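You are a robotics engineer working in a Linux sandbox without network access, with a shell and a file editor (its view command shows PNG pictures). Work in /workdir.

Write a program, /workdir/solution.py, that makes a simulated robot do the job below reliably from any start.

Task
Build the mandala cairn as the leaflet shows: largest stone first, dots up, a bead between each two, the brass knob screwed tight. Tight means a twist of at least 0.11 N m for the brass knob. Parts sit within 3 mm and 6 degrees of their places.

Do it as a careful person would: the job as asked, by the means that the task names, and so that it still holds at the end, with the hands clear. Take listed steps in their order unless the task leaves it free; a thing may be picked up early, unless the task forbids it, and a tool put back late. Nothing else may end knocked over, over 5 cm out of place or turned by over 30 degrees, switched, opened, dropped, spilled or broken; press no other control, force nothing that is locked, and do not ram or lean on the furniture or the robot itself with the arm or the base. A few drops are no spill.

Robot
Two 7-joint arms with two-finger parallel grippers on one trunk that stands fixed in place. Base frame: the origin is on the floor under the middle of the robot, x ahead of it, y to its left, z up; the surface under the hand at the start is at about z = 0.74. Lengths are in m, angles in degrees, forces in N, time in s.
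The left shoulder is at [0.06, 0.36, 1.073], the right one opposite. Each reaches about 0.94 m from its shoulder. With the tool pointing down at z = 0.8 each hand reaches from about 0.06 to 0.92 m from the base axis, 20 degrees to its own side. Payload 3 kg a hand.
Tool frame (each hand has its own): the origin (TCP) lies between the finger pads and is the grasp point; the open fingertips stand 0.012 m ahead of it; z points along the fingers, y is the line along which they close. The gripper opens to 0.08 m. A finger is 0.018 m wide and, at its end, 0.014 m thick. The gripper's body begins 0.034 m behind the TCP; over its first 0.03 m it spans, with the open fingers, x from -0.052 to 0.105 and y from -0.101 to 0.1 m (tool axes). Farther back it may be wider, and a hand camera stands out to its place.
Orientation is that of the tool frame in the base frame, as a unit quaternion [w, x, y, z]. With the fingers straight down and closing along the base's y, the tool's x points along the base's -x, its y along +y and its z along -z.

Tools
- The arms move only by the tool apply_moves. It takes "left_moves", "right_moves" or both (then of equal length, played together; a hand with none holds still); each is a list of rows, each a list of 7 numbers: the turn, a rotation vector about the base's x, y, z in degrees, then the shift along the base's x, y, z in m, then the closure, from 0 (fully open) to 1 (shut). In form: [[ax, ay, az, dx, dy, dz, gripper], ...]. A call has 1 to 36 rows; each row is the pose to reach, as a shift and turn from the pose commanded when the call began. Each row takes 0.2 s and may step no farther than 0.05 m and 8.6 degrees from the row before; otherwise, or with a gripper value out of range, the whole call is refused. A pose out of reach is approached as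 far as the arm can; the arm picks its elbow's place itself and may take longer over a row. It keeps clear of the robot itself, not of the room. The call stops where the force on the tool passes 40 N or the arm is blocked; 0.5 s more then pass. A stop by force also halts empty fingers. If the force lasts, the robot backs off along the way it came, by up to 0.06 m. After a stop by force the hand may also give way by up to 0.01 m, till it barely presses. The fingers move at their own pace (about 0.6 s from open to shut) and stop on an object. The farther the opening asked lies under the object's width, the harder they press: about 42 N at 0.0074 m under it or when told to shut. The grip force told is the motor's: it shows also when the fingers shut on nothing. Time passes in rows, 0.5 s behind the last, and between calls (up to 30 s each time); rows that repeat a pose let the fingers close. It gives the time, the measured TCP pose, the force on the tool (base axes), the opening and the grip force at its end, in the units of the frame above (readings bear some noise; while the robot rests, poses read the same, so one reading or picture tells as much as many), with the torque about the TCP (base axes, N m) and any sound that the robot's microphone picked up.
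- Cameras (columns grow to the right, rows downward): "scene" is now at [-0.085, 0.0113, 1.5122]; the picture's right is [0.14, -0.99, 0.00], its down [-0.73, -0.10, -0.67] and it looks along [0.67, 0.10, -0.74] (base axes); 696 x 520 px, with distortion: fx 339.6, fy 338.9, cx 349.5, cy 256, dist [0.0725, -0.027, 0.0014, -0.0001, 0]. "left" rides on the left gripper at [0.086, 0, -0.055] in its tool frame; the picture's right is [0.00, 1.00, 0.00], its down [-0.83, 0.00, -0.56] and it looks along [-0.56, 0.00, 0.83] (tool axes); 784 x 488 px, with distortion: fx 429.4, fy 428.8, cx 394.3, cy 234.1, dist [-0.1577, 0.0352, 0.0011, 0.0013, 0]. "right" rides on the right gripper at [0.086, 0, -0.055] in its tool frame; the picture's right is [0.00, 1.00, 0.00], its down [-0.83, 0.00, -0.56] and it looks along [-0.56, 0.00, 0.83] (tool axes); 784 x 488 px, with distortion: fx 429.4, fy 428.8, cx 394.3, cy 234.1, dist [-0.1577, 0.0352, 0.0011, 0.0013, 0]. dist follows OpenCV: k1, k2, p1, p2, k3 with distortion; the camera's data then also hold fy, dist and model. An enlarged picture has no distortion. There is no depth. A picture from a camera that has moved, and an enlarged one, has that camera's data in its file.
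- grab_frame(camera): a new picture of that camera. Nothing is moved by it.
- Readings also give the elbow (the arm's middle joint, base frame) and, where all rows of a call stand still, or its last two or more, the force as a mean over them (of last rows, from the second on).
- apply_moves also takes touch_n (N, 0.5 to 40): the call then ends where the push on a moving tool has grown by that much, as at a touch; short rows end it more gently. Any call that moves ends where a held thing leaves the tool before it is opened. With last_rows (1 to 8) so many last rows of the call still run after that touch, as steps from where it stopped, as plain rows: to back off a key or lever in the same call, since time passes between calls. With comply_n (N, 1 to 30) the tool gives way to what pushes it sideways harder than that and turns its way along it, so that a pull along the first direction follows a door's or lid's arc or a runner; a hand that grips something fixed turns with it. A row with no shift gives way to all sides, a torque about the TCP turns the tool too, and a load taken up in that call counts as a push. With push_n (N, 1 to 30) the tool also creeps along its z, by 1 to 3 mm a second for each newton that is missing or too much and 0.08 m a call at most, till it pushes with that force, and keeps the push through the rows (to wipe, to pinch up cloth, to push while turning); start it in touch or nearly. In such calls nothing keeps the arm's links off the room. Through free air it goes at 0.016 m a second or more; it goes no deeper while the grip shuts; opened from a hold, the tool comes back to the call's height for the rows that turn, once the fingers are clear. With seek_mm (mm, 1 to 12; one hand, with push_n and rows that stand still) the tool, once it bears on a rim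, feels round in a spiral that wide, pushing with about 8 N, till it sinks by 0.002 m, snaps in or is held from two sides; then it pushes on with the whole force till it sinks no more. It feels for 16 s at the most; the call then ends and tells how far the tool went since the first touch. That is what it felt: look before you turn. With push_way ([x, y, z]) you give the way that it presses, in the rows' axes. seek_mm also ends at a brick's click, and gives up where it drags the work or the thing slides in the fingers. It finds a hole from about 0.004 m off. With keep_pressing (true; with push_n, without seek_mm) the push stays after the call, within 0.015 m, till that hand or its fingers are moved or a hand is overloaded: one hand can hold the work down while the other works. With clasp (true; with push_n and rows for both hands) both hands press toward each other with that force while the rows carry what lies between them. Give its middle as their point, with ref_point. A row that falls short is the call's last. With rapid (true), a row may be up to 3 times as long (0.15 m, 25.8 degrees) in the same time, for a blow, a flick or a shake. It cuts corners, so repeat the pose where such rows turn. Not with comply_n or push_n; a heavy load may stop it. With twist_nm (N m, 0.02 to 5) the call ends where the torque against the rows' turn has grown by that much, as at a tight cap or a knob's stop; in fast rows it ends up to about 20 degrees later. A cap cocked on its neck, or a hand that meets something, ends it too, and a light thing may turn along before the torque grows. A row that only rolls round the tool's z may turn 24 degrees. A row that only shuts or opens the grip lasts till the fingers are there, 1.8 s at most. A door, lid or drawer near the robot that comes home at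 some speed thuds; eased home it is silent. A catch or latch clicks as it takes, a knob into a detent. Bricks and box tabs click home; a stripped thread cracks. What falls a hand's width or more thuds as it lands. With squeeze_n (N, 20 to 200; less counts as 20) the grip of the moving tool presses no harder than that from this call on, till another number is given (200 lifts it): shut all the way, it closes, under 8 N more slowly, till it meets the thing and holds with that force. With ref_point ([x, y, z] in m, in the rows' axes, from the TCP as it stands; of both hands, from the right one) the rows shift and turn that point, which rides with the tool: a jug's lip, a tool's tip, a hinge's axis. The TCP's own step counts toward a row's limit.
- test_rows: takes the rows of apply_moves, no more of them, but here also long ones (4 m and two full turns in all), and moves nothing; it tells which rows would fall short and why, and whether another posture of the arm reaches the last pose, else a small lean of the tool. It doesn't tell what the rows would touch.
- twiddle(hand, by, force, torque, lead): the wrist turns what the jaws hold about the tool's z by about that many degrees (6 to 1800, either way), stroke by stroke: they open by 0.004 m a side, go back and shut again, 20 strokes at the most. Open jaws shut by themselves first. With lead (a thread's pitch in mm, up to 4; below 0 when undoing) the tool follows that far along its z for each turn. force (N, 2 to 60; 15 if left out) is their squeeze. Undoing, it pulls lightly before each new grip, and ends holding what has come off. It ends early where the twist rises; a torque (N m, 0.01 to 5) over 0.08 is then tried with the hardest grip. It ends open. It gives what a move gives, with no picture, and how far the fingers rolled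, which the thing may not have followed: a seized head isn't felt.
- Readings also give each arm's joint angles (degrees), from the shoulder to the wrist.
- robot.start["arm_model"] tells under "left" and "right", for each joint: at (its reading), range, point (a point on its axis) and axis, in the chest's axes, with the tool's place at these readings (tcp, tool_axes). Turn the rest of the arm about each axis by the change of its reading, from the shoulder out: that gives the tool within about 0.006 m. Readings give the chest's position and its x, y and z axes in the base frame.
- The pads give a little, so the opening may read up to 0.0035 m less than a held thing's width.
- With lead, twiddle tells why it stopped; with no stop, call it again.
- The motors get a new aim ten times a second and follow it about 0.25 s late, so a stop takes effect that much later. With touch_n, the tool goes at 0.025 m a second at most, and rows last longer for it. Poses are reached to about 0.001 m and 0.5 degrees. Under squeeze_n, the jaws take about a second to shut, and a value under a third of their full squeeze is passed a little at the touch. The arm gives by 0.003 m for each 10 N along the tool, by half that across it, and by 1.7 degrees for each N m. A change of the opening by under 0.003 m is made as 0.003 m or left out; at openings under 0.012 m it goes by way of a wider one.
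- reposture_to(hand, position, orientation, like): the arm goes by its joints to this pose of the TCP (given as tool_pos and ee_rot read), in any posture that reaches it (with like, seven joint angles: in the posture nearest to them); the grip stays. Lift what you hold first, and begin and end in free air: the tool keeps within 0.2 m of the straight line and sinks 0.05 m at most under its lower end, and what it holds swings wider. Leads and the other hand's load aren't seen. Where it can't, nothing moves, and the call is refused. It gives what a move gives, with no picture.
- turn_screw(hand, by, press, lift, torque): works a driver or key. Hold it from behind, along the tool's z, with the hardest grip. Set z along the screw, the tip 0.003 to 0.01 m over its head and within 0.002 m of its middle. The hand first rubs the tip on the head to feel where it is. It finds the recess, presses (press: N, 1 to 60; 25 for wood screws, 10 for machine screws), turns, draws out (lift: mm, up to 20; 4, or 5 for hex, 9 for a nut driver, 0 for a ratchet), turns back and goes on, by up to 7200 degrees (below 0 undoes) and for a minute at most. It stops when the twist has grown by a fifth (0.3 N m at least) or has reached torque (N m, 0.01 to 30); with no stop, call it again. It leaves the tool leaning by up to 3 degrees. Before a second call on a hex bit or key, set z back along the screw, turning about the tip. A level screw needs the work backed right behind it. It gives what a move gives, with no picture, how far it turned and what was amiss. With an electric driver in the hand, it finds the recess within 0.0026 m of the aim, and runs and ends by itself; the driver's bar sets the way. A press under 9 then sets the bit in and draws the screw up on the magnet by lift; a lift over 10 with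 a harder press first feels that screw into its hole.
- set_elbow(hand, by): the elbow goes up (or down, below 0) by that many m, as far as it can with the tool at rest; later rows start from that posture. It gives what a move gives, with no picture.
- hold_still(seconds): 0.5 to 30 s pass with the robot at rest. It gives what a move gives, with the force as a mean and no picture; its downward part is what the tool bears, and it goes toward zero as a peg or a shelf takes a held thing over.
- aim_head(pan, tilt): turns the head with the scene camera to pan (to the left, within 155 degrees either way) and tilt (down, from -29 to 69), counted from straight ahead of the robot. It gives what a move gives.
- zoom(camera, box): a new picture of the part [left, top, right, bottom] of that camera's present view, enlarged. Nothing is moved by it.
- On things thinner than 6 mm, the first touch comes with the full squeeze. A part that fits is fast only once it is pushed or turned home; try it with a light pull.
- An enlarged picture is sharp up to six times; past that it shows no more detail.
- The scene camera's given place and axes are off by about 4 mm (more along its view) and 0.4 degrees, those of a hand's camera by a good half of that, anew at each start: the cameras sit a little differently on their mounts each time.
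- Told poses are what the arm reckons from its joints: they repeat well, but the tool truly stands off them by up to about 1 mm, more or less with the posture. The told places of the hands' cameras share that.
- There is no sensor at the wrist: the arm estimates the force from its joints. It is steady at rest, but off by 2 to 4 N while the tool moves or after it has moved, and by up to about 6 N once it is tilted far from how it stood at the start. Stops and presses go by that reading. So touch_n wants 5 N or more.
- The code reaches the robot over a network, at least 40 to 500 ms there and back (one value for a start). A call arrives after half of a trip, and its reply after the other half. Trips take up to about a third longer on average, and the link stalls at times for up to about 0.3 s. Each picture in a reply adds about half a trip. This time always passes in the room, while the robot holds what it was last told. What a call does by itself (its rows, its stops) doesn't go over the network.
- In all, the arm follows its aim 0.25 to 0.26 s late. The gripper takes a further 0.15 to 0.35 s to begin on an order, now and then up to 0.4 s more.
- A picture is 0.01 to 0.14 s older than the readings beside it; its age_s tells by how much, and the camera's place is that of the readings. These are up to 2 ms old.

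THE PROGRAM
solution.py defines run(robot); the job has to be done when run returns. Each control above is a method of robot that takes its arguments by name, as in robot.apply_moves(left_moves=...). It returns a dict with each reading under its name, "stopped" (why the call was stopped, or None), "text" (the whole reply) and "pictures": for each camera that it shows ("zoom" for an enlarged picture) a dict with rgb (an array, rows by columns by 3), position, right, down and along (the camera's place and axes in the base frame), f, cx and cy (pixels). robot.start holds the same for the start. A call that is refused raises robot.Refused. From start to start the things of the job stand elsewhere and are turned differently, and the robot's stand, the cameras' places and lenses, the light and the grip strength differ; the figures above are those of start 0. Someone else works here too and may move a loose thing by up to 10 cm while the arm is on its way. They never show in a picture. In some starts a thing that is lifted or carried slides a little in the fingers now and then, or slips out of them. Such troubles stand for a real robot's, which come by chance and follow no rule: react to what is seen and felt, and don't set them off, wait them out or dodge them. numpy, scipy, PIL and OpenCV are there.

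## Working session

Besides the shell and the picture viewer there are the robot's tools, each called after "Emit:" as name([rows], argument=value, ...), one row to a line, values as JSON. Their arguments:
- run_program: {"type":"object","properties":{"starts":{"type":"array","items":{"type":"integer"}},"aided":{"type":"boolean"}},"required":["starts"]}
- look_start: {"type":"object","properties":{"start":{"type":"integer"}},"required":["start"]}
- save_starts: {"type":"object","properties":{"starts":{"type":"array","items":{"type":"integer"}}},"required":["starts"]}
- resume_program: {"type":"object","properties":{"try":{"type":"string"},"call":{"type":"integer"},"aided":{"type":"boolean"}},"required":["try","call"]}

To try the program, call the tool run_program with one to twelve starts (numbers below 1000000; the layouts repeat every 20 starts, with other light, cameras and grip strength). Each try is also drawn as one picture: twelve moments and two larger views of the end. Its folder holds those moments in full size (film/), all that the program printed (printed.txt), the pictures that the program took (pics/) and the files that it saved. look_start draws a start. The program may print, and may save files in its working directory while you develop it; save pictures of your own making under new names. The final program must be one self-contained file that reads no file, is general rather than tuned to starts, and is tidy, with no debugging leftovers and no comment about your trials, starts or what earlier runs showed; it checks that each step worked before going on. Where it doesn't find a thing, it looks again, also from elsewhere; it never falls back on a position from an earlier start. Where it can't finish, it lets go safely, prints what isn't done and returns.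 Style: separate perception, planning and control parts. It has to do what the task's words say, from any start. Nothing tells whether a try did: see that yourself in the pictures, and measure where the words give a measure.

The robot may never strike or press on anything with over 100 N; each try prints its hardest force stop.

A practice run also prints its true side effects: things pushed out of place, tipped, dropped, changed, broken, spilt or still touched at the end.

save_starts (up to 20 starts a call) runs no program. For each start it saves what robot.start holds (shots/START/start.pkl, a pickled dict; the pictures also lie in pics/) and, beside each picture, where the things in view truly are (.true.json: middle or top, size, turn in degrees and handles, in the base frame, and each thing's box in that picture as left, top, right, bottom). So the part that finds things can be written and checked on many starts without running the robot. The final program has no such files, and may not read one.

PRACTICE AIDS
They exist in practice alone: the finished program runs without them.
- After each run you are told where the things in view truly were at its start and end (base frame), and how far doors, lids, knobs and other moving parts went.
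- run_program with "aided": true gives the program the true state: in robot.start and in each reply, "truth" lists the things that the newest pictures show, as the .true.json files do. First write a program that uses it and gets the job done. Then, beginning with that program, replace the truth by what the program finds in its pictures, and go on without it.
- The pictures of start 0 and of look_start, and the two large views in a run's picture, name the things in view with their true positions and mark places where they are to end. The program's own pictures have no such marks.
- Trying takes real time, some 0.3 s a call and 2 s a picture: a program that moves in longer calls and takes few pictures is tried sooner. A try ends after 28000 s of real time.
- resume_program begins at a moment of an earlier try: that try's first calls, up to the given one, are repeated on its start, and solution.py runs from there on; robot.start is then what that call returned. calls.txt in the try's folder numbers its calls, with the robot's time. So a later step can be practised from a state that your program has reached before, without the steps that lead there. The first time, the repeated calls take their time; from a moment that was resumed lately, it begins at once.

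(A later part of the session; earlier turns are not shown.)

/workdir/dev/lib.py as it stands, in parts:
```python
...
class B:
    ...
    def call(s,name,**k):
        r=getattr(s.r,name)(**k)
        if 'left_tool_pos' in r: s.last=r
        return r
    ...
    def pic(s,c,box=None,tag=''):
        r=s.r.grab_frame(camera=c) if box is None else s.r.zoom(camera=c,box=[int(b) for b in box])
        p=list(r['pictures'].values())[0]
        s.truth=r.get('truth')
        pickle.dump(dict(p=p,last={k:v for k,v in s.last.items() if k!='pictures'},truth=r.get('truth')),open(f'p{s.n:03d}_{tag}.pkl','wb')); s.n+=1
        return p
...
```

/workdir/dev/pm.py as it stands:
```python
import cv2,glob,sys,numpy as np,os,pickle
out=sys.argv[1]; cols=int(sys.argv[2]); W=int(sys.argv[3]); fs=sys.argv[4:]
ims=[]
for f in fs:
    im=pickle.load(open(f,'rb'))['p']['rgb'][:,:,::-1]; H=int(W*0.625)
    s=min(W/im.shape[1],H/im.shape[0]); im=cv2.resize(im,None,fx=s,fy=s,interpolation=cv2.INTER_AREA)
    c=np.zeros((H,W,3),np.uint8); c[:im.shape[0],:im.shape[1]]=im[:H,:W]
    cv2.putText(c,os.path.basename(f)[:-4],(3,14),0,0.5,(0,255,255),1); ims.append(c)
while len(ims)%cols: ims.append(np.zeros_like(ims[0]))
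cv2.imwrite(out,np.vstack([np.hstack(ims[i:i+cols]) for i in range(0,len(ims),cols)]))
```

Emit:
resume_program(try="runs/007_start0", call=190, aided=true)

```text
start 0: the program ran to its end; ended at 434 s after 11 calls; force stops 0; side effects: none; picture: runs/008_start0/film.png
truly, at the start (base frame, m): drilled blue stone middle [0.544, 0.307, 0.759], turned 136.0 degrees; wooden bead middle [0.653, 0.299, 0.756], turned -90.0 degrees; drilled teal stone middle [0.643, -0.171, 0.758], turned 10.0 degrees; wooden bead middle [0.633, -0.079, 0.756], turned -136.0 degrees; drilled purple stone middle [0.643, 0.389, 0.758], turned 5.0 degrees; wooden bead middle [0.543, 0.389, 0.756], turned -90.0 degrees; drilled red stone middle [0.553, -0.081, 0.757], turned -10.0 degrees; brass knob middle [0.543, -0.171, 0.762], turned -90.0 degrees; cairn foot middle [0.613, 0.109, 0.827], turned -90.0 degrees; cairn work board middle [0.593, 0.109, 0.744], turned -90.0 degrees
truly, at the end (base frame, m): drilled blue stone middle [0.613, 0.109, 0.787], turned 91.0 degrees; wooden bead middle [0.613, 0.109, 0.804], turned 170.0 degrees; drilled teal stone middle [0.613, 0.108, 0.82], turned 89.0 degrees; wooden bead middle [0.613, 0.108, 0.837], turned -47.0 degrees; drilled purple stone middle [0.613, 0.109, 0.853], turned -92.0 degrees; wooden bead middle [0.613, 0.109, 0.869], turned -173.0 degrees; drilled red stone middle [0.612, 0.109, 0.884], turned 87.0 degrees; brass knob middle [0.613, 0.109, 0.905], turned -6.0 degrees; cairn foot middle [0.613, 0.109, 0.827], turned -90.0 degrees; cairn work board middle [0.593, 0.109, 0.744], turned -90.0 degrees; cairn leaflet middle [0.903, 0.19, 0.873], turned -85.0 degrees
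'drilled teal', [0.613, 0.108, 0.82], 90.0, 0), ('wooden bead', [0.613, 0.109, 0.837], -46.0, 0), ('drilled purp', [0.613, 0.109, 0.853], -90.0, 0), ('wooden bead', [0.613, 0.109, 0.869], -170.0, 0), ('drilled red ', [0.612, 0.109, 0.884], 90.0, 0), ('brass knob', [0.613, 0.109, 0.912], 0.0, 0), ('cairn foot', [0.613, 0.109, 0.827], -90.0, 0)]
['right_joint angles: [24.3, 43.1, 21.4, 81.1, -17.1, 59.2, -40.8]']
tw 340.2 [0.6129, 0.1088, 0.9108] [-0.005, -0.706, 0.708, 0.0] F [-3.7, 0.6, 0.7] T [-0.05, -0.38, 0.07] gap 0.0388 0.1  ['fingers rolled: 720.0', 'strokes: 6']
[('drilled blue', [0.613, 0.109, 0.787], 91.0, 0), ('wooden bead', [0.613, 0.109, 0.804], 170.0, 0), ('drilled teal', [0.613, 0.108, 0.82], 90.0, 0), ('wooden bead', [0.613, 0.109, 0.837], -46.0, 0), ('drilled purp', [0.613, 0.109, 0.853], -90.0, 0), ('wooden bead', [0.613, 0.109, 0.869], -170.0, 0), ('drilled red ', [0.612, 0.109, 0.884], 90.0, 0), ('brass knob', [0.613, 0.109, 0.909], -1.0, 0), ('cairn foot', [0.613, 0.109, 0.827], -90.0, 0)]
['right_joint angles: [24.9, 43.4, 20.6, 80.8, -16.3, 59.4, -41.1]']
tw 408.5 [0.613, 0.1088, 0.9054] [-0.005, 0.579, 0.815, 0.0] F [-2.5, -1.9, -0.2] T [0.21, -0.31, 0.02] gap 0.0388 0.1  ['fingers rolled: 1060.0', 'strokes: 7']
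[('drilled blue', [0.613, 0.109, 0.787], 91.0, 0), ('wooden bead', [0.613, 0.109, 0.804], 170.0, 0), ('drilled teal', [0.613, 0.108, 0.82], 90.0, 0), ('wooden bead', [0.613, 0.108, 0.837], -46.0, 0), ('drilled purp', [0.613, 0.109, 0.853], -91.0, 0), ('wooden bead', [0.613, 0.109, 0.869], -171.0, 0), ('drilled red ', [0.612, 0.109, 0.884], 89.0, 0), ('brass knob', [0.613, 0.109, 0.906], 17.0, 0), ('cairn foot', [0.613, 0.109, 0.827], -90.0, 0)]
['right_joint angles: [45.7, 41.8, -7.3, 81.8, 6.5, 57.0, 107.5]']
tw 433.4 [0.6128, 0.1092, 0.905] [-0.001, 0.904, -0.427, -0.002] F [0.5, -0.5, -1.5] T [0.19, 0.16, 0.0] gap 0.0391 0.0 the twist at the wrist rose to the torque asked for ['fingers rolled: 32.0', 'strokes: 2']
[('drilled blue', [0.613, 0.109, 0.787], 91.0, 0), ('wooden bead', [0.613, 0.109, 0.804], 170.0, 0), ('drilled teal', [0.613, 0.108, 0.82], 89.0, 0), ('wooden bead', [0.613, 0.108, 0.837], -47.0, 0), ('drilled purp', [0.613, 0.109, 0.853], -92.0, 0), ('wooden bead', [0.613, 0.109, 0.869], -173.0, 0), ('drilled red ', [0.612, 0.109, 0.884], 87.0, 0), ('brass knob', [0.613, 0.109, 0.905], -6.0, 0), ('cairn foot', [0.613, 0.109, 0.827], -90.0, 0)]
['right_joint angles: [20.0, 45.1, 27.1, 81.2, -21.8, 58.9, -77.9]']
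```

```bash
cd /workdir; grep -E "^(tw|push|start)" runs/008_start0/printed.txt | cut -c1-260; cat runs/008_start0/calls.txt
```

```text
start 255.8 [0.6125, 0.1095, 0.9154] [0.001, 0.707, -0.707, -0.002] F [-1.4, 2.0, 0.9] T [0.13, -0.28, -0.04] gap 0.0243 41.8  []
push 257.7 [0.6125, 0.1095, 0.9154] [0.001, 0.707, -0.707, -0.003] F [-2.1, 1.5, 4.5] T [0.12, -0.22, -0.05] gap 0.0243 42.1  []
tw 287.4 [0.6128, 0.109, 0.9134] [0.002, 0.708, -0.706, 0.002] F [-3.0, 1.6, 0.8] T [-0.25, -0.29, 0.0] gap 0.0388 0.1  ['fingers rolled: 360.0', 'strokes: 4']
tw 340.2 [0.6129, 0.1088, 0.9108] [-0.005, -0.706, 0.708, 0.0] F [-3.7, 0.6, 0.7] T [-0.05, -0.38, 0.07] gap 0.0388 0.1  ['fingers rolled: 720.0', 'strokes: 6']
tw 408.5 [0.613, 0.1088, 0.9054] [-0.005, 0.579, 0.815, 0.0] F [-2.5, -1.9, -0.2] T [0.21, -0.31, 0.02] gap 0.0388 0.1  ['fingers rolled: 1060.0', 'strokes: 7']
tw 433.4 [0.6128, 0.1092, 0.905] [-0.001, 0.904, -0.427, -0.002] F [0.5, -0.5, -1.5] T [0.19, 0.16, 0.0] gap 0.0391 0.0 the twist at the wrist rose to the torque asked for ['fingers rolled: 32.0', 'strokes: 2']
1 0.1 s grab_frame
2 0.4 s grab_frame
3 2.1 s apply_moves
4 3.8 s apply_moves
5 5.3 s apply_moves
6 5.5 s grab_frame
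7 7.7 s apply_moves
8 7.9 s grab_frame
9 9.3 s apply_moves
10 11.6 s apply_moves
11 11.9 s zoom
12 14.1 s apply_moves
13 16.2 s apply_moves
14 17.9 s apply_moves
15 18.2 s grab_frame
16 20.4 s apply_moves
17 20.6 s grab_frame
18 22.0 s apply_moves
19 24.2 s apply_moves
20 24.4 s zoom
21 26.2 s apply_moves
22 28.3 s apply_moves
23 29.8 s apply_moves
24 30.0 s grab_frame
25 32.2 s apply_moves
26 32.4 s grab_frame
27 33.9 s apply_moves
28 36.0 s apply_moves
29 36.1 s zoom
30 38.2 s apply_moves
31 40.5 s apply_moves
32 40.7 s grab_frame
33 41.1 s zoom
34 42.8 s apply_moves
35 43.9 s apply_moves
36 44.1 s zoom
37 48.1 s apply_moves
38 48.3 s grab_frame
39 50.5 s apply_moves
40 51.8 s apply_moves
41 52.0 s grab_frame
42 55.4 s apply_moves
43 56.9 s apply_moves
44 57.1 s grab_frame
45 58.5 s apply_moves
46 58.7 s grab_frame
47 60.1 s apply_moves
48 62.2 s apply_moves
49 62.4 s zoom
50 64.4 s apply_moves
51 67.8 s apply_moves
52 68.0 s grab_frame
53 68.3 s zoom
54 69.7 s apply_moves
55 70.8 s apply_moves
56 71.0 s zoom
57 75.1 s apply_moves
58 75.3 s grab_frame
59 77.5 s apply_moves
60 78.9 s apply_moves
61 79.1 s grab_frame
62 82.5 s apply_moves
63 84.2 s apply_moves
64 85.7 s apply_moves
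65 86.0 s grab_frame
66 87.4 s apply_moves
67 87.6 s grab_frame
68 89.0 s apply_moves
69 91.4 s apply_moves
70 91.6 s zoom
71 93.7 s apply_moves
72 96.7 s apply_moves
73 97.0 s grab_frame
74 97.2 s zoom
75 98.7 s apply_moves
76 99.8 s apply_moves
77 100.0 s zoom
78 104.0 s apply_moves
79 104.2 s grab_frame
80 106.5 s apply_moves
81 107.8 s apply_moves
82 108.0 s grab_frame
83 111.4 s apply_moves
84 112.9 s apply_moves
85 113.1 s grab_frame
86 114.6 s apply_moves
87 114.8 s grab_frame
88 116.2 s apply_moves
89 118.3 s apply_moves
90 118.5 s zoom
91 120.6 s apply_moves
92 123.9 s apply_moves
93 124.1 s grab_frame
94 124.4 s zoom
95 125.8 s apply_moves
96 126.9 s apply_moves
97 127.2 s zoom
98 131.1 s apply_moves
99 131.4 s grab_frame
100 133.6 s apply_moves
101 134.9 s apply_moves
102 135.1 s grab_frame
103 138.5 s apply_moves
104 140.2 s apply_moves
105 141.8 s apply_moves
106 142.0 s grab_frame
107 143.4 s apply_moves
108 143.7 s grab_frame
109 145.1 s apply_moves
110 147.4 s apply_moves
111 147.6 s zoom
112 149.5 s apply_moves
113 150.7 s apply_moves
114 152.2 s apply_moves
115 152.4 s grab_frame
116 153.8 s apply_moves
117 154.0 s grab_frame
118 155.5 s apply_moves
119 157.8 s apply_moves
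120 158.0 s zoom
121 160.0 s apply_moves
122 163.4 s apply_moves
123 163.6 s grab_frame
124 163.9 s zoom
125 165.3 s apply_moves
126 166.4 s apply_moves
127 166.7 s zoom
128 170.8 s apply_moves
129 171.0 s grab_frame
130 173.2 s apply_moves
131 174.5 s apply_moves
132 174.7 s grab_frame
133 178.1 s apply_moves
134 179.6 s apply_moves
135 179.8 s grab_frame
136 181.3 s apply_moves
137 181.5 s grab_frame
138 182.9 s apply_moves
139 185.2 s apply_moves
140 185.5 s zoom
141 187.5 s apply_moves
142 190.8 s apply_moves
143 191.0 s grab_frame
144 191.3 s zoom
145 192.7 s apply_moves
146 193.8 s apply_moves
147 194.0 s zoom
148 198.0 s apply_moves
149 198.3 s grab_frame
150 200.5 s apply_moves
151 201.9 s apply_moves
152 202.1 s grab_frame
153 205.5 s apply_moves
154 207.2 s apply_moves
155 208.7 s apply_moves
156 208.9 s grab_frame
157 210.3 s apply_moves
158 210.6 s grab_frame
159 212.0 s apply_moves
160 214.3 s apply_moves
161 214.5 s zoom
162 216.6 s apply_moves
163 220.0 s apply_moves
164 220.2 s grab_frame
165 220.6 s zoom
166 222.0 s apply_moves
167 223.1 s apply_moves
168 223.3 s zoom
169 227.4 s apply_moves
170 227.7 s grab_frame
171 229.9 s apply_moves
172 231.2 s apply_moves
173 231.4 s grab_frame
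174 234.9 s apply_moves
175 236.4 s apply_moves
176 236.7 s grab_frame
177 238.1 s apply_moves
178 238.4 s grab_frame
179 239.8 s apply_moves
180 241.9 s apply_moves
181 242.1 s zoom
182 244.1 s apply_moves
183 247.4 s apply_moves
184 247.6 s grab_frame
185 247.9 s zoom
186 249.3 s apply_moves
187 250.5 s apply_moves
188 250.7 s zoom
189 254.2 s apply_moves
190 254.4 s grab_frame
191 255.8 s hold_still
192 257.7 s apply_moves
193 257.9 s grab_frame
194 287.4 s twiddle
195 287.6 s grab_frame
196 340.2 s twiddle
197 340.4 s grab_frame
198 408.5 s twiddle
199 408.8 s grab_frame
200 433.4 s twiddle
201 433.6 s grab_frame
```

View /workdir/runs/008_start0/film.png

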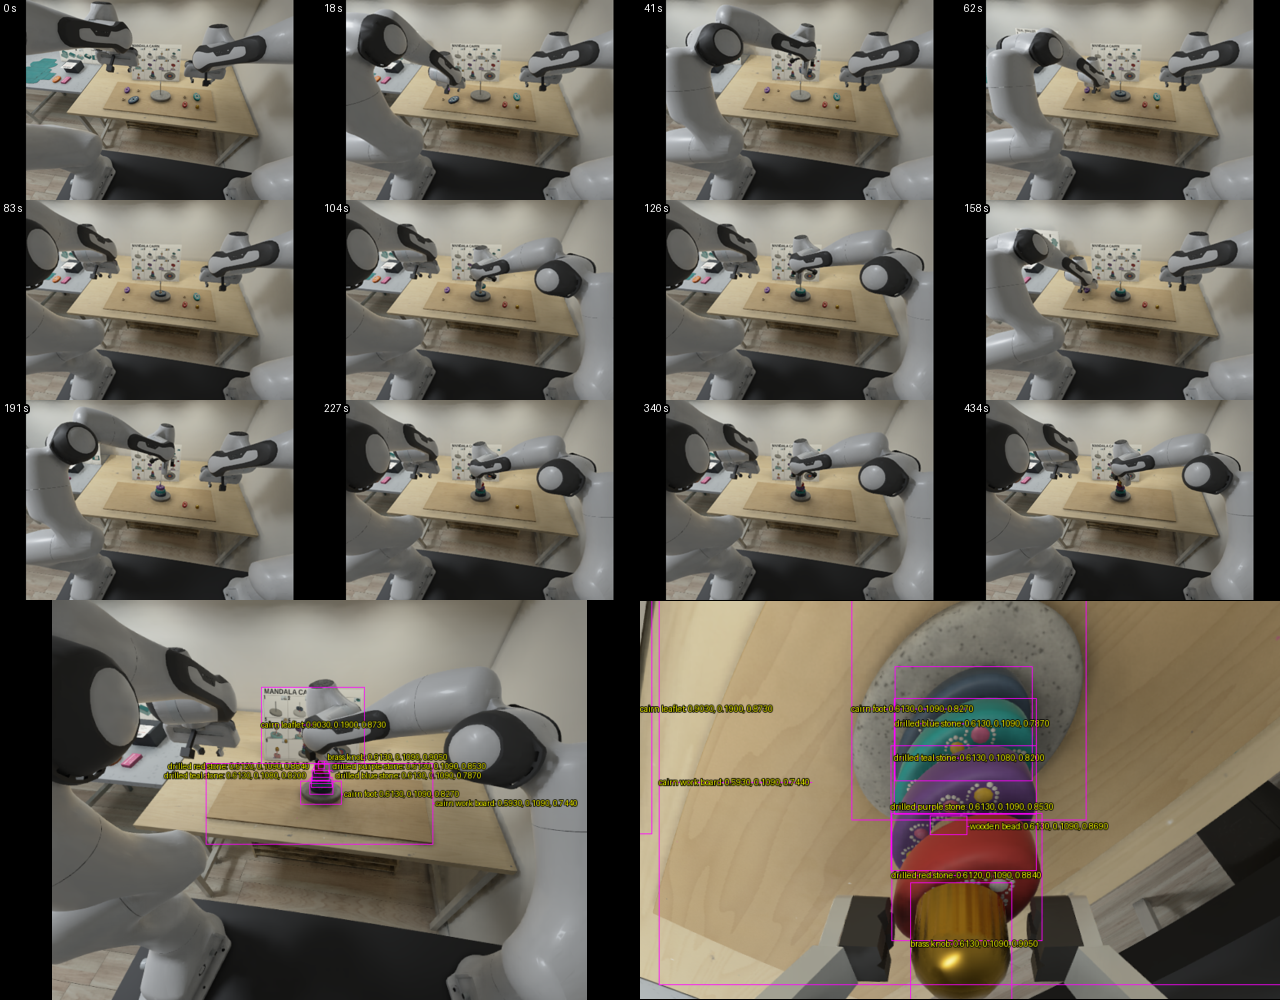

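```bash
cd /workdir; grep -E "left the tool" runs/007_start0/printed.txt | cut -c130-400; cat dev/lib.py > solution.py; cat >> solution.py <<'E'
def run(robot):
    b=B(robot); h='right'; b.last=robot.hold_still(seconds=0.5); b.g[h]=1-0.039/0.08
    def tr(tag):
        b.pic(h,tag=tag); print([(t['name'][6:12],t['centre'][2],t['yaw']) for t in b.truth if abs(t['centre'][1]-0.109)<0.02 and 'board' not in t['name']])
    tr('a')
    for tq in (0.09,0.11,0.13,0.16,0.16,0.2,0.25,0.3,0.4,0.55):
        r=b.call('twiddle',hand=h,by=120,force=15,torque=tq,lead=1.25); print(tq,r['time'],r['stopped'],r.get('fingers rolled'),r.get('strokes'),[k for k in r if 'sound' in k or 'hear' in k]); tr('tw')
    print([l for l in r['text'].split('\n') if not l.startswith(('left','right','chest','truth'))], list(r))
E
```

```text
 row 6 (left hand): the held thing left the tool; the commanded pose is now the  ['heard: thud']
ow 4 (left hand): the held thing left the tool; the commanded pose is now the  []
in row 6 (left hand): the held thing left the tool; the commanded pose is now the  ['heard: thud']
```

Emit:
resume_program(try="runs/008_start0", call=199, aided=true)

```text
start 0: the program ran to its end; ended at 578 s after 22 calls; force stops 0; side effects: none; picture: runs/009_start0/film.png
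truly, at the start (base frame, m): drilled blue stone middle [0.544, 0.307, 0.759], turned 136.0 degrees; wooden bead middle [0.653, 0.299, 0.756], turned -90.0 degrees; drilled teal stone middle [0.643, -0.171, 0.758], turned 10.0 degrees; wooden bead middle [0.633, -0.079, 0.756], turned -136.0 degrees; drilled purple stone middle [0.643, 0.389, 0.758], turned 5.0 degrees; wooden bead middle [0.543, 0.389, 0.756], turned -90.0 degrees; drilled red stone middle [0.553, -0.081, 0.757], turned -10.0 degrees; brass knob middle [0.543, -0.171, 0.762], turned -90.0 degrees; cairn foot middle [0.613, 0.109, 0.827], turned -90.0 degrees; cairn work board middle [0.593, 0.109, 0.744], turned -90.0 degrees
truly, at the end (base frame, m): drilled blue stone middle [0.613, 0.109, 0.787], turned 90.0 degrees; drilled teal stone middle [0.613, 0.108, 0.82], turned 84.0 degrees; wooden bead middle [0.613, 0.108, 0.837], turned -54.0 degrees; drilled purple stone middle [0.613, 0.109, 0.853], turned -101.0 degrees; wooden bead middle [0.613, 0.109, 0.869], turned 176.0 degrees; drilled red stone middle [0.613, 0.109, 0.884], turned 74.0 degrees; brass knob middle [0.613, 0.109, 0.905], turned -26.0 degrees; cairn foot middle [0.613, 0.109, 0.827], turned -91.0 degrees; cairn work board middle [0.593, 0.109, 0.744], turned -90.0 degrees; cairn leaflet middle [0.903, 0.19, 0.873], turned -85.0 degrees
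 asked for 1.0 2 []
[('d blue', 0.787, 91.0), ('d teal', 0.82, 89.0), (' bead', 0.837, -47.0), ('d purp', 0.853, -92.0), (' bead', 0.869, -173.0), ('d red ', 0.884, 87.0), ('knob', 0.905, -10.0), ('foot', 0.827, -90.0)]
0.16 473.7 the twist at the wrist rose to the torque asked for 1.0 2 []
[('d blue', 0.787, 91.0), ('d teal', 0.82, 89.0), (' bead', 0.837, -47.0), ('d purp', 0.853, -92.0), (' bead', 0.869, -173.0), ('d red ', 0.884, 87.0), ('knob', 0.905, -11.0), ('foot', 0.827, -90.0)]
0.16 488.2 the twist at the wrist rose to the torque asked for 2.0 2 []
[('d blue', 0.787, 91.0), ('d teal', 0.82, 89.0), (' bead', 0.837, -47.0), ('d purp', 0.853, -93.0), (' bead', 0.869, -174.0), ('d red ', 0.884, 86.0), ('knob', 0.905, -12.0), ('foot', 0.827, -90.0)]
0.2 502.3 the twist at the wrist rose to the torque asked for 2.0 2 []
[('d blue', 0.787, 91.0), ('d teal', 0.82, 89.0), (' bead', 0.837, -48.0), ('d purp', 0.853, -93.0), (' bead', 0.869, -174.0), ('d red ', 0.884, 85.0), ('knob', 0.905, -14.0), ('foot', 0.827, -90.0)]
0.25 521.5 None 120.0 3 []
[('d blue', 0.787, 91.0), ('d teal', 0.82, 87.0), (' bead', 0.837, -50.0), ('d purp', 0.853, -96.0), (' bead', 0.869, -177.0), ('d red ', 0.884, 82.0), ('knob', 0.905, -18.0), ('foot', 0.827, -90.0)]
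0.3 540.4 None 120.0 3 []
[('d blue', 0.787, 90.0), ('d teal', 0.82, 86.0), (' bead', 0.837, -51.0), ('d purp', 0.853, -98.0), (' bead', 0.869, -180.0), ('d red ', 0.884, 79.0), ('knob', 0.905, -21.0), ('foot', 0.827, -90.0)]
0.4 559.6 None 120.0 3 []
[('d blue', 0.787, 90.0), ('d teal', 0.82, 85.0), (' bead', 0.837, -53.0), ('d purp', 0.853, -100.0), (' bead', 0.869, 178.0), ('d red ', 0.884, 76.0), ('knob', 0.905, -24.0), ('foot', 0.827, -90.0)]
0.55 577.9 None 120.0 3 []
[('d blue', 0.787, 90.0), ('d teal', 0.82, 84.0), (' bead', 0.837, -54.0), ('d purp', 0.853, -101.0), (' bead', 0.869, 176.0), ('d red ', 0.884, 74.0), ('knob', 0.905, -26.0), ('foot', 0.827, -91.0)]
['time: 577.9', 'head pan, tilt: [8.1, 47.8]', 'fingers rolled: 120.0', 'strokes: 3'] ['stopped', 'text', 'time', 'left_tool_pos', 'left_ee_rot', 'left_wrist_force', 'left_mean force', 'left_wrist_torque', 'left_finger_gap', 'left_gripper_force', 'left_joint angles', 'left_elbow', 'right_tool_pos', 'right_ee_rot', 'right_wrist_force', 'right_mean force', 'right_wrist_torque', 'right_finger_gap', 'right_gripper_force', 'right_joint angles', 'right_elbow', 'chest position', 'chest axes', 'head pan, tilt', 'fingers rolled', 'strokes', 'truth', 'pictures']
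```

```bash
cd /workdir; cut -c1-260 runs/009_start0/printed.txt | head -12
```

```text
[('d blue', 0.787, 91.0), ('d teal', 0.82, 90.0), (' bead', 0.837, -46.0), ('d purp', 0.853, -91.0), ('d red ', 0.884, 89.0), ('knob', 0.906, 17.0), ('foot', 0.827, -90.0)]
0.09 432.2 the twist at the wrist rose to the torque asked for 3.0 2 []
[('d blue', 0.787, 91.0), ('d teal', 0.82, 90.0), (' bead', 0.837, -46.0), ('d purp', 0.853, -91.0), (' bead', 0.869, -172.0), ('d red ', 0.884, 88.0), ('knob', 0.905, 1.0), ('foot', 0.827, -90.0)]
0.11 446.3 the twist at the wrist rose to the torque asked for 0.0 2 []
[('d blue', 0.787, 91.0), ('d teal', 0.82, 90.0), (' bead', 0.837, -47.0), ('d purp', 0.853, -92.0), (' bead', 0.869, -172.0), ('d red ', 0.884, 88.0), ('knob', 0.905, -8.0), ('foot', 0.827, -90.0)]
0.13 460.0 the twist at the wrist rose to the torque asked for 1.0 2 []
[('d blue', 0.787, 91.0), ('d teal', 0.82, 89.0), (' bead', 0.837, -47.0), ('d purp', 0.853, -92.0), (' bead', 0.869, -173.0), ('d red ', 0.884, 87.0), ('knob', 0.905, -10.0), ('foot', 0.827, -90.0)]
0.16 473.7 the twist at the wrist rose to the torque asked for 1.0 2 []
[('d blue', 0.787, 91.0), ('d teal', 0.82, 89.0), (' bead', 0.837, -47.0), ('d purp', 0.853, -92.0), (' bead', 0.869, -173.0), ('d red ', 0.884, 87.0), ('knob', 0.905, -11.0), ('foot', 0.827, -90.0)]
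0.16 488.2 the twist at the wrist rose to the torque asked for 2.0 2 []
[('d blue', 0.787, 91.0), ('d teal', 0.82, 89.0), (' bead', 0.837, -47.0), ('d purp', 0.853, -93.0), (' bead', 0.869, -174.0), ('d red ', 0.884, 86.0), ('knob', 0.905, -12.0), ('foot', 0.827, -90.0)]
0.2 502.3 the twist at the wrist rose to the torque asked for 2.0 2 []
```

```bash
cd /workdir; for d in runs/*; do echo $d $(stat -c '%y' $d | cut -c12-19) $(stat -c '%y' $d/pics | cut -c12-19) $(stat -c '%w' $d | cut -c12-19); done; ls runs/007_start0/*.pkl | wc -l; df -h /workdir | tail -1
```

```text
runs/002_start1 14:56:05 14:56:05 14:56:04
runs/003_start0 14:57:19 14:57:12 14:57:02
runs/004_start0 15:00:39 15:00:32 15:00:03
runs/005_start0 15:03:57 15:03:48 15:02:06
runs/006_start0 15:21:30 15:19:01 15:07:40
runs/007_start0 15:43:01 15:40:41 15:26:40
runs/008_start0 16:14:19 16:13:55 15:48:14
runs/009_start0 17:01:44 17:01:18 16:31:02
74
/dev/vda        252G  1.8G   80G   3% /
```

Emit:
save_starts(starts=[101,222,343,464,585,706,827,948,1069,1190])

```text
shots/101: start.pkl, pics/000_scene.true.json, pics/000_right.true.json, pics/000_left.true.json
shots/222: start.pkl, pics/000_scene.true.json, pics/000_right.true.json, pics/000_left.true.json
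shots/343: start.pkl, pics/000_scene.true.json, pics/000_right.true.json, pics/000_left.true.json
shots/464: start.pkl, pics/000_scene.true.json, pics/000_right.true.json, pics/000_left.true.json
shots/585: start.pkl, pics/000_scene.true.json, pics/000_right.true.json, pics/000_left.true.json
shots/706: start.pkl, pics/000_scene.true.json, pics/000_right.true.json, pics/000_left.true.json
shots/827: start.pkl, pics/000_scene.true.json, pics/000_right.true.json, pics/000_left.true.json
shots/948: start.pkl, pics/000_scene.true.json, pics/000_right.true.json, pics/000_left.true.json
shots/1069: start.pkl, pics/000_scene.true.json, pics/000_right.true.json, pics/000_left.true.json
shots/1190: start.pkl, pics/000_scene.true.json, pics/000_right.true.json, pics/000_left.true.json
```

```bash
cd /workdir; python3 -c "
import pickle,glob,numpy as np,cv2,json
from scipy.spatial.transform import Rotation as Rot
ims=[]
for s in [0,1,7,11,14,16,101,222,343,464,585,706,827,948,1069,1190]:
    d=pickle.load(open(f'shots/{s}/start.pkl','rb'))
    p=d['pictures']['left']; q=d['left_ee_rot']; R=Rot.from_quat([*q[1:],q[0]]).as_matrix()
    T=json.load(open(f'shots/{s}/pics/000_scene.true.json'))['things']
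    print(s,p['rgb'].shape,p['f'],p['cx'],p['cy'],p['dist'][:2],np.round(R.T@(p['position']-d['left_tool_pos']),4),[(t['centre'],t['yaw']) for t in T if 'foot' in t['name']],[t['size'] for t in T if 'blue' in t['name']])
    ims.append(cv2.resize(p['rgb'],(392,244),interpolation=cv2.INTER_AREA))
cv2.imwrite('pics/a.png',np.vstack([np.hstack(ims[i*4:i*4+4]) for i in range(4)])[:,:,::-1])
"
```

```text
0 (488, 784, 3) 429.4 394.3 234.1 [-0.1577  0.0352] [ 0.0858  0.0007 -0.0542] [([0.613, 0.109, 0.827], -90.0)] [[0.088, 0.056, 0.02]]
1 (488, 784, 3) 429.4 394.3 234.1 [-0.1577  0.0352] [ 0.0851  0.     -0.0547] [([0.613, 0.009, 0.827], -90.0)] [[0.088, 0.056, 0.02]]
7 (488, 784, 3) 429.4 394.3 234.1 [-0.1577  0.0352] [ 0.0855 -0.0002 -0.0544] [([0.663, 0.009, 0.827], -90.0)] [[0.088, 0.056, 0.02]]
11 (488, 784, 3) 429.4 394.3 234.1 [-0.1577  0.0352] [ 0.0858 -0.0004 -0.0544] [([0.613, 0.009, 0.827], -90.0)] [[0.088, 0.056, 0.02]]
14 (488, 784, 3) 429.4 394.3 234.1 [-0.1577  0.0352] [ 0.0861  0.0001 -0.0546] [([0.663, 0.009, 0.827], -90.0)] [[0.088, 0.056, 0.02]]
16 (488, 784, 3) 429.4 394.3 234.1 [-0.1577  0.0352] [ 0.0863 -0.0002 -0.0544] [([0.463, 0.009, 0.827], -90.0)] [[0.088, 0.056, 0.02]]
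101 (488, 784, 3) 429.4 394.3 234.1 [-0.1577  0.0352] [ 0.0855 -0.0001 -0.0546] [([0.613, 0.009, 0.827], -90.0)] [[0.088, 0.056, 0.02]]
222 (488, 784, 3) 429.4 394.3 234.1 [-0.1577  0.0352] [ 0.086  -0.0002 -0.0544] [([0.563, 0.009, 0.827], -90.0)] [[0.088, 0.056, 0.02]]
343 (488, 784, 3) 429.4 394.3 234.1 [-0.1577  0.0352] [ 0.086   0.0002 -0.0546] [([0.613, 0.059, 0.827], -90.0)] [[0.088, 0.056, 0.02]]
464 (488, 784, 3) 429.4 394.3 234.1 [-0.1577  0.0352] [ 0.0854 -0.0001 -0.0545] [([0.663, 0.009, 0.827], -90.0)] [[0.088, 0.056, 0.02]]
585 (488, 784, 3) 429.4 394.3 234.1 [-0.1577  0.0352] [ 0.0854 -0.0003 -0.0542] [([0.613, -0.041, 0.827], -90.0)] [[0.088, 0.056, 0.02]]
706 (488, 784, 3) 429.4 394.3 234.1 [-0.1577  0.0352] [ 0.0854 -0.0002 -0.0545] [([0.713, -0.041, 0.827], -90.0)] [[0.088, 0.056, 0.02]]
827 (488, 784, 3) 429.4 394.3 234.1 [-0.1577  0.0352] [ 0.0857 -0.0003 -0.0547] [([0.663, 0.009, 0.827], -90.0)] [[0.088, 0.056, 0.02]]
948 (488, 784, 3) 429.4 394.3 234.1 [-0.1577  0.0352] [ 0.0861 -0.0001 -0.0544] [([0.613, -0.091, 0.827], -90.0)] [[0.088, 0.056, 0.02]]
1069 (488, 784, 3) 429.4 394.3 234.1 [-0.1577  0.0352] [ 0.0857  0.0002 -0.0542] [([0.663, 0.009, 0.827], -90.0)] [[0.088, 0.056, 0.02]]
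1190 (488, 784, 3) 429.4 394.3 234.1 [-0.1577  0.0352] [ 0.0856  0.0003 -0.0546] [([0.663, -0.041, 0.827], -90.0)] [[0.088, 0.056, 0.02]]
```

View /workdir/pics/a.png

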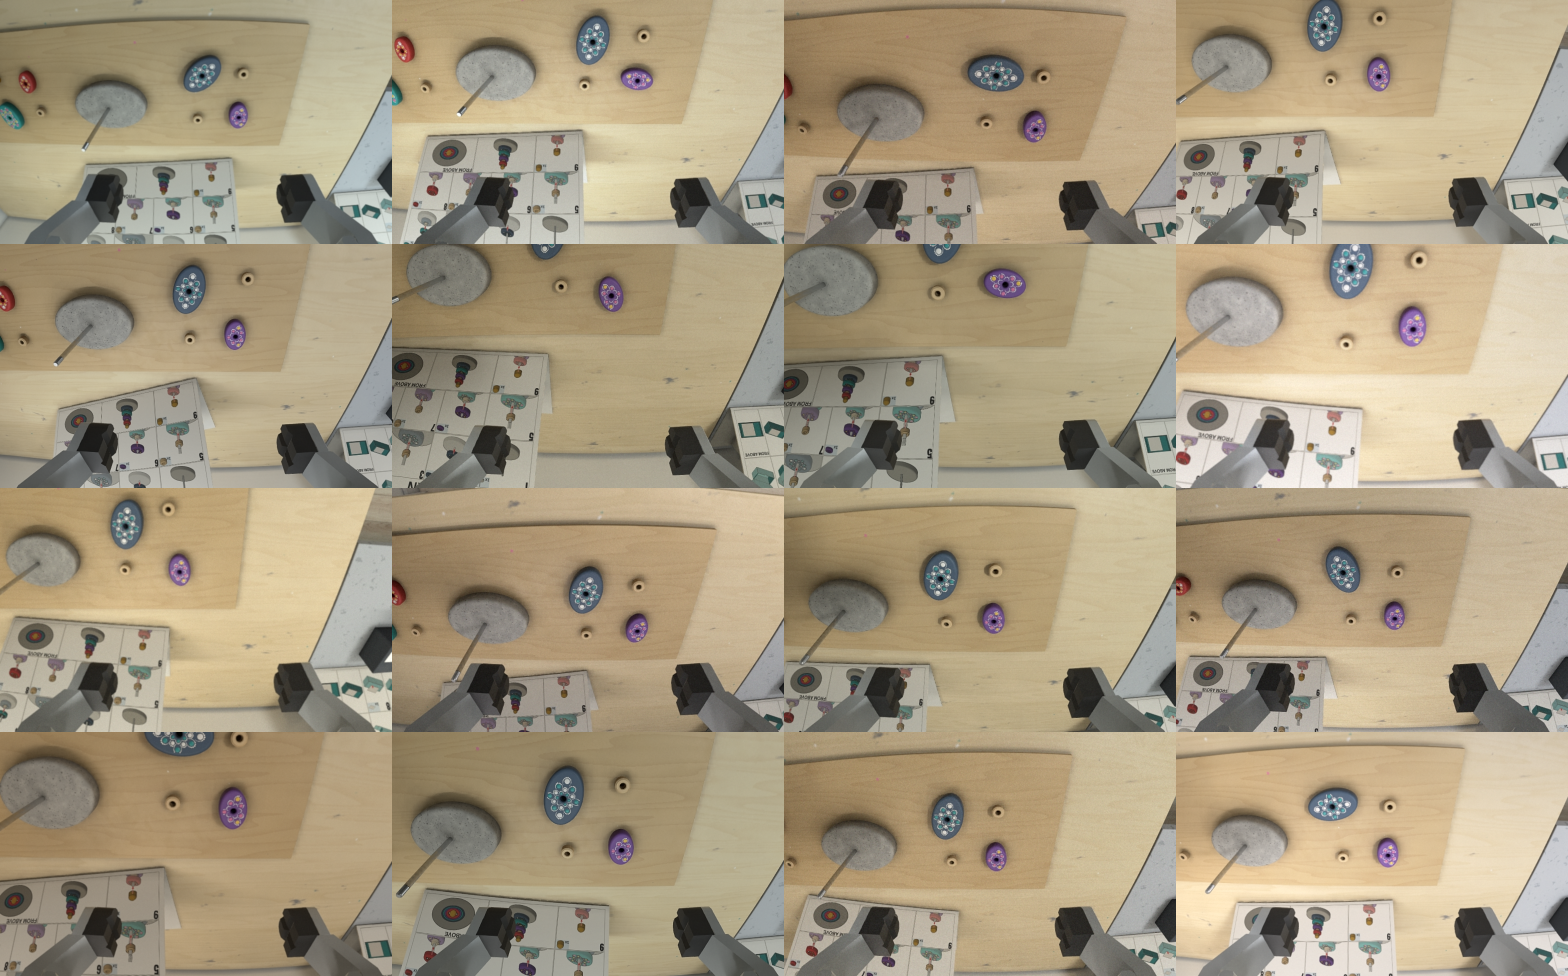

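```bash
cd /workdir; python3 -c "
import pickle,glob,numpy as np
from scipy.spatial.transform import Rotation as Rot
np.set_printoptions(precision=4,suppress=True,linewidth=160)
A=[];B=[]
for f in sorted(glob.glob('runs/00[67]_start0/p*.pkl')):
    d=pickle.load(open(f,'rb')); p=d['p']; l=d['last']
    h=min(('left','right'),key=lambda h:np.linalg.norm(np.array(l[h+'_tool_pos'])-p['position']))
    q=l[h+'_ee_rot']; R=Rot.from_quat([*q[1:],q[0]]).as_matrix()
    C=np.array([p['right'],p['down'],p['along']])
    A.append([*(C@(np.array(l[h+'_tool_pos'])-p['position'])*1000),*Rot.from_matrix(C@R).as_euler('yxz',degrees=True)])
    if 'over' in f: print(f[-18:],p['position'],p['right'],l[h+'_tool_pos'],p['f'],p['age_s'])
A=np.array(A); print(A.mean(0),A.std(0))
" | tail -22; cd runs/007_start0;  python3 ../../dev/pm.py ../../pics/a.png 3 600 $(ls *1bead_gripz* *2teal_overz* *6red_overz* *7knob_gripz* *1bead_tipz* *6red_tipz* *3bead_overz* *0blue_overz* *3bead_done*)
```

```text
007_0blue_over.pkl [0.6131 0.1944 0.9844] [ 1.     -0.0046  0.0004] [0.6128, 0.1082, 0.9302] 429.4 0.024
015_1bead_over.pkl [0.6125 0.194  0.9845] [1.     0.0026 0.0044] [0.6133, 0.1083, 0.9295] 429.4 0.028
16_1bead_overz.pkl [0.6125 0.194  0.9845] [1.     0.0026 0.0044] [0.6133, 0.1083, 0.9295] 1396.5 0.025
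024_2teal_over.pkl [0.6138 0.0239 0.9849] [-1.     -0.006   0.0029] [0.6126, 0.1095, 0.93] 429.4 0.015
032_3bead_over.pkl [0.6133 0.0237 0.9851] [-1.      0.0011 -0.0033] [0.6137, 0.1087, 0.9304] 429.4 0.019
0_4purple_over.pkl [0.6124 0.1946 0.9848] [ 1.     -0.0005  0.0018] [0.6125, 0.1081, 0.9304] 429.4 0.043
048_5bead_over.pkl [0.6135 0.1951 0.9844] [ 1.     -0.0082  0.0013] [0.6126, 0.1091, 0.9301] 429.4 0.041
p056_6red_over.pkl [0.613  0.0228 0.985 ] [-1.      0.0033 -0.0003] [0.6133, 0.1088, 0.9303] 429.4 0.038
064_7knob_over.pkl [0.6135 0.0241 0.9857] [-1.     -0.0007 -0.0033] [0.6136, 0.1095, 0.9303] 429.4 0.032
65_7knob_overz.pkl [0.6135 0.0242 0.9858] [-1.     -0.0006 -0.0037] [0.6136, 0.1095, 0.9303] 1399.3 0.019
13_0blue_overz.pkl [0.6136 0.1956 0.9841] [ 1.     -0.0014 -0.0014] [0.6135, 0.1092, 0.9299] 762.7 0.041
21_1bead_overz.pkl [0.6134 0.1952 0.9853] [1.     0.     0.0039] [0.6137, 0.1089, 0.9309] 1396.5 0.026
29_2teal_overz.pkl [0.6131 0.0237 0.9853] [-1.     -0.0033 -0.0006] [0.6127, 0.1092, 0.9298] 763.5 0.023
37_3bead_overz.pkl [0.6126 0.0238 0.9844] [-1.     -0.0031 -0.001 ] [0.6123, 0.1095, 0.9293] 1399.3 0.031
_4purple_overz.pkl [0.6128 0.1948 0.9845] [1.     0.0025 0.0026] [0.6131, 0.1086, 0.93] 762.7 0.028
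56_5bead_overz.pkl [0.6129 0.1953 0.9839] [1.     0.0036 0.0022] [0.6135, 0.1089, 0.9299] 1396.5 0.02
064_6red_overz.pkl [0.6127 0.0238 0.9845] [-1.      0.0017 -0.0027] [0.613, 0.1094, 0.9297] 763.5 0.035
72_7knob_overz.pkl [0.613  0.0231 0.9841] [-1.      0.0013  0.0043] [0.6129, 0.1089, 0.9291] 1399.3 0.03
[ -0.0348  40.1505  93.5067  34.2523  -0.0043 -90.0249] [0.2767 0.3557 0.2316 0.0597 0.0623 0.0543]
```

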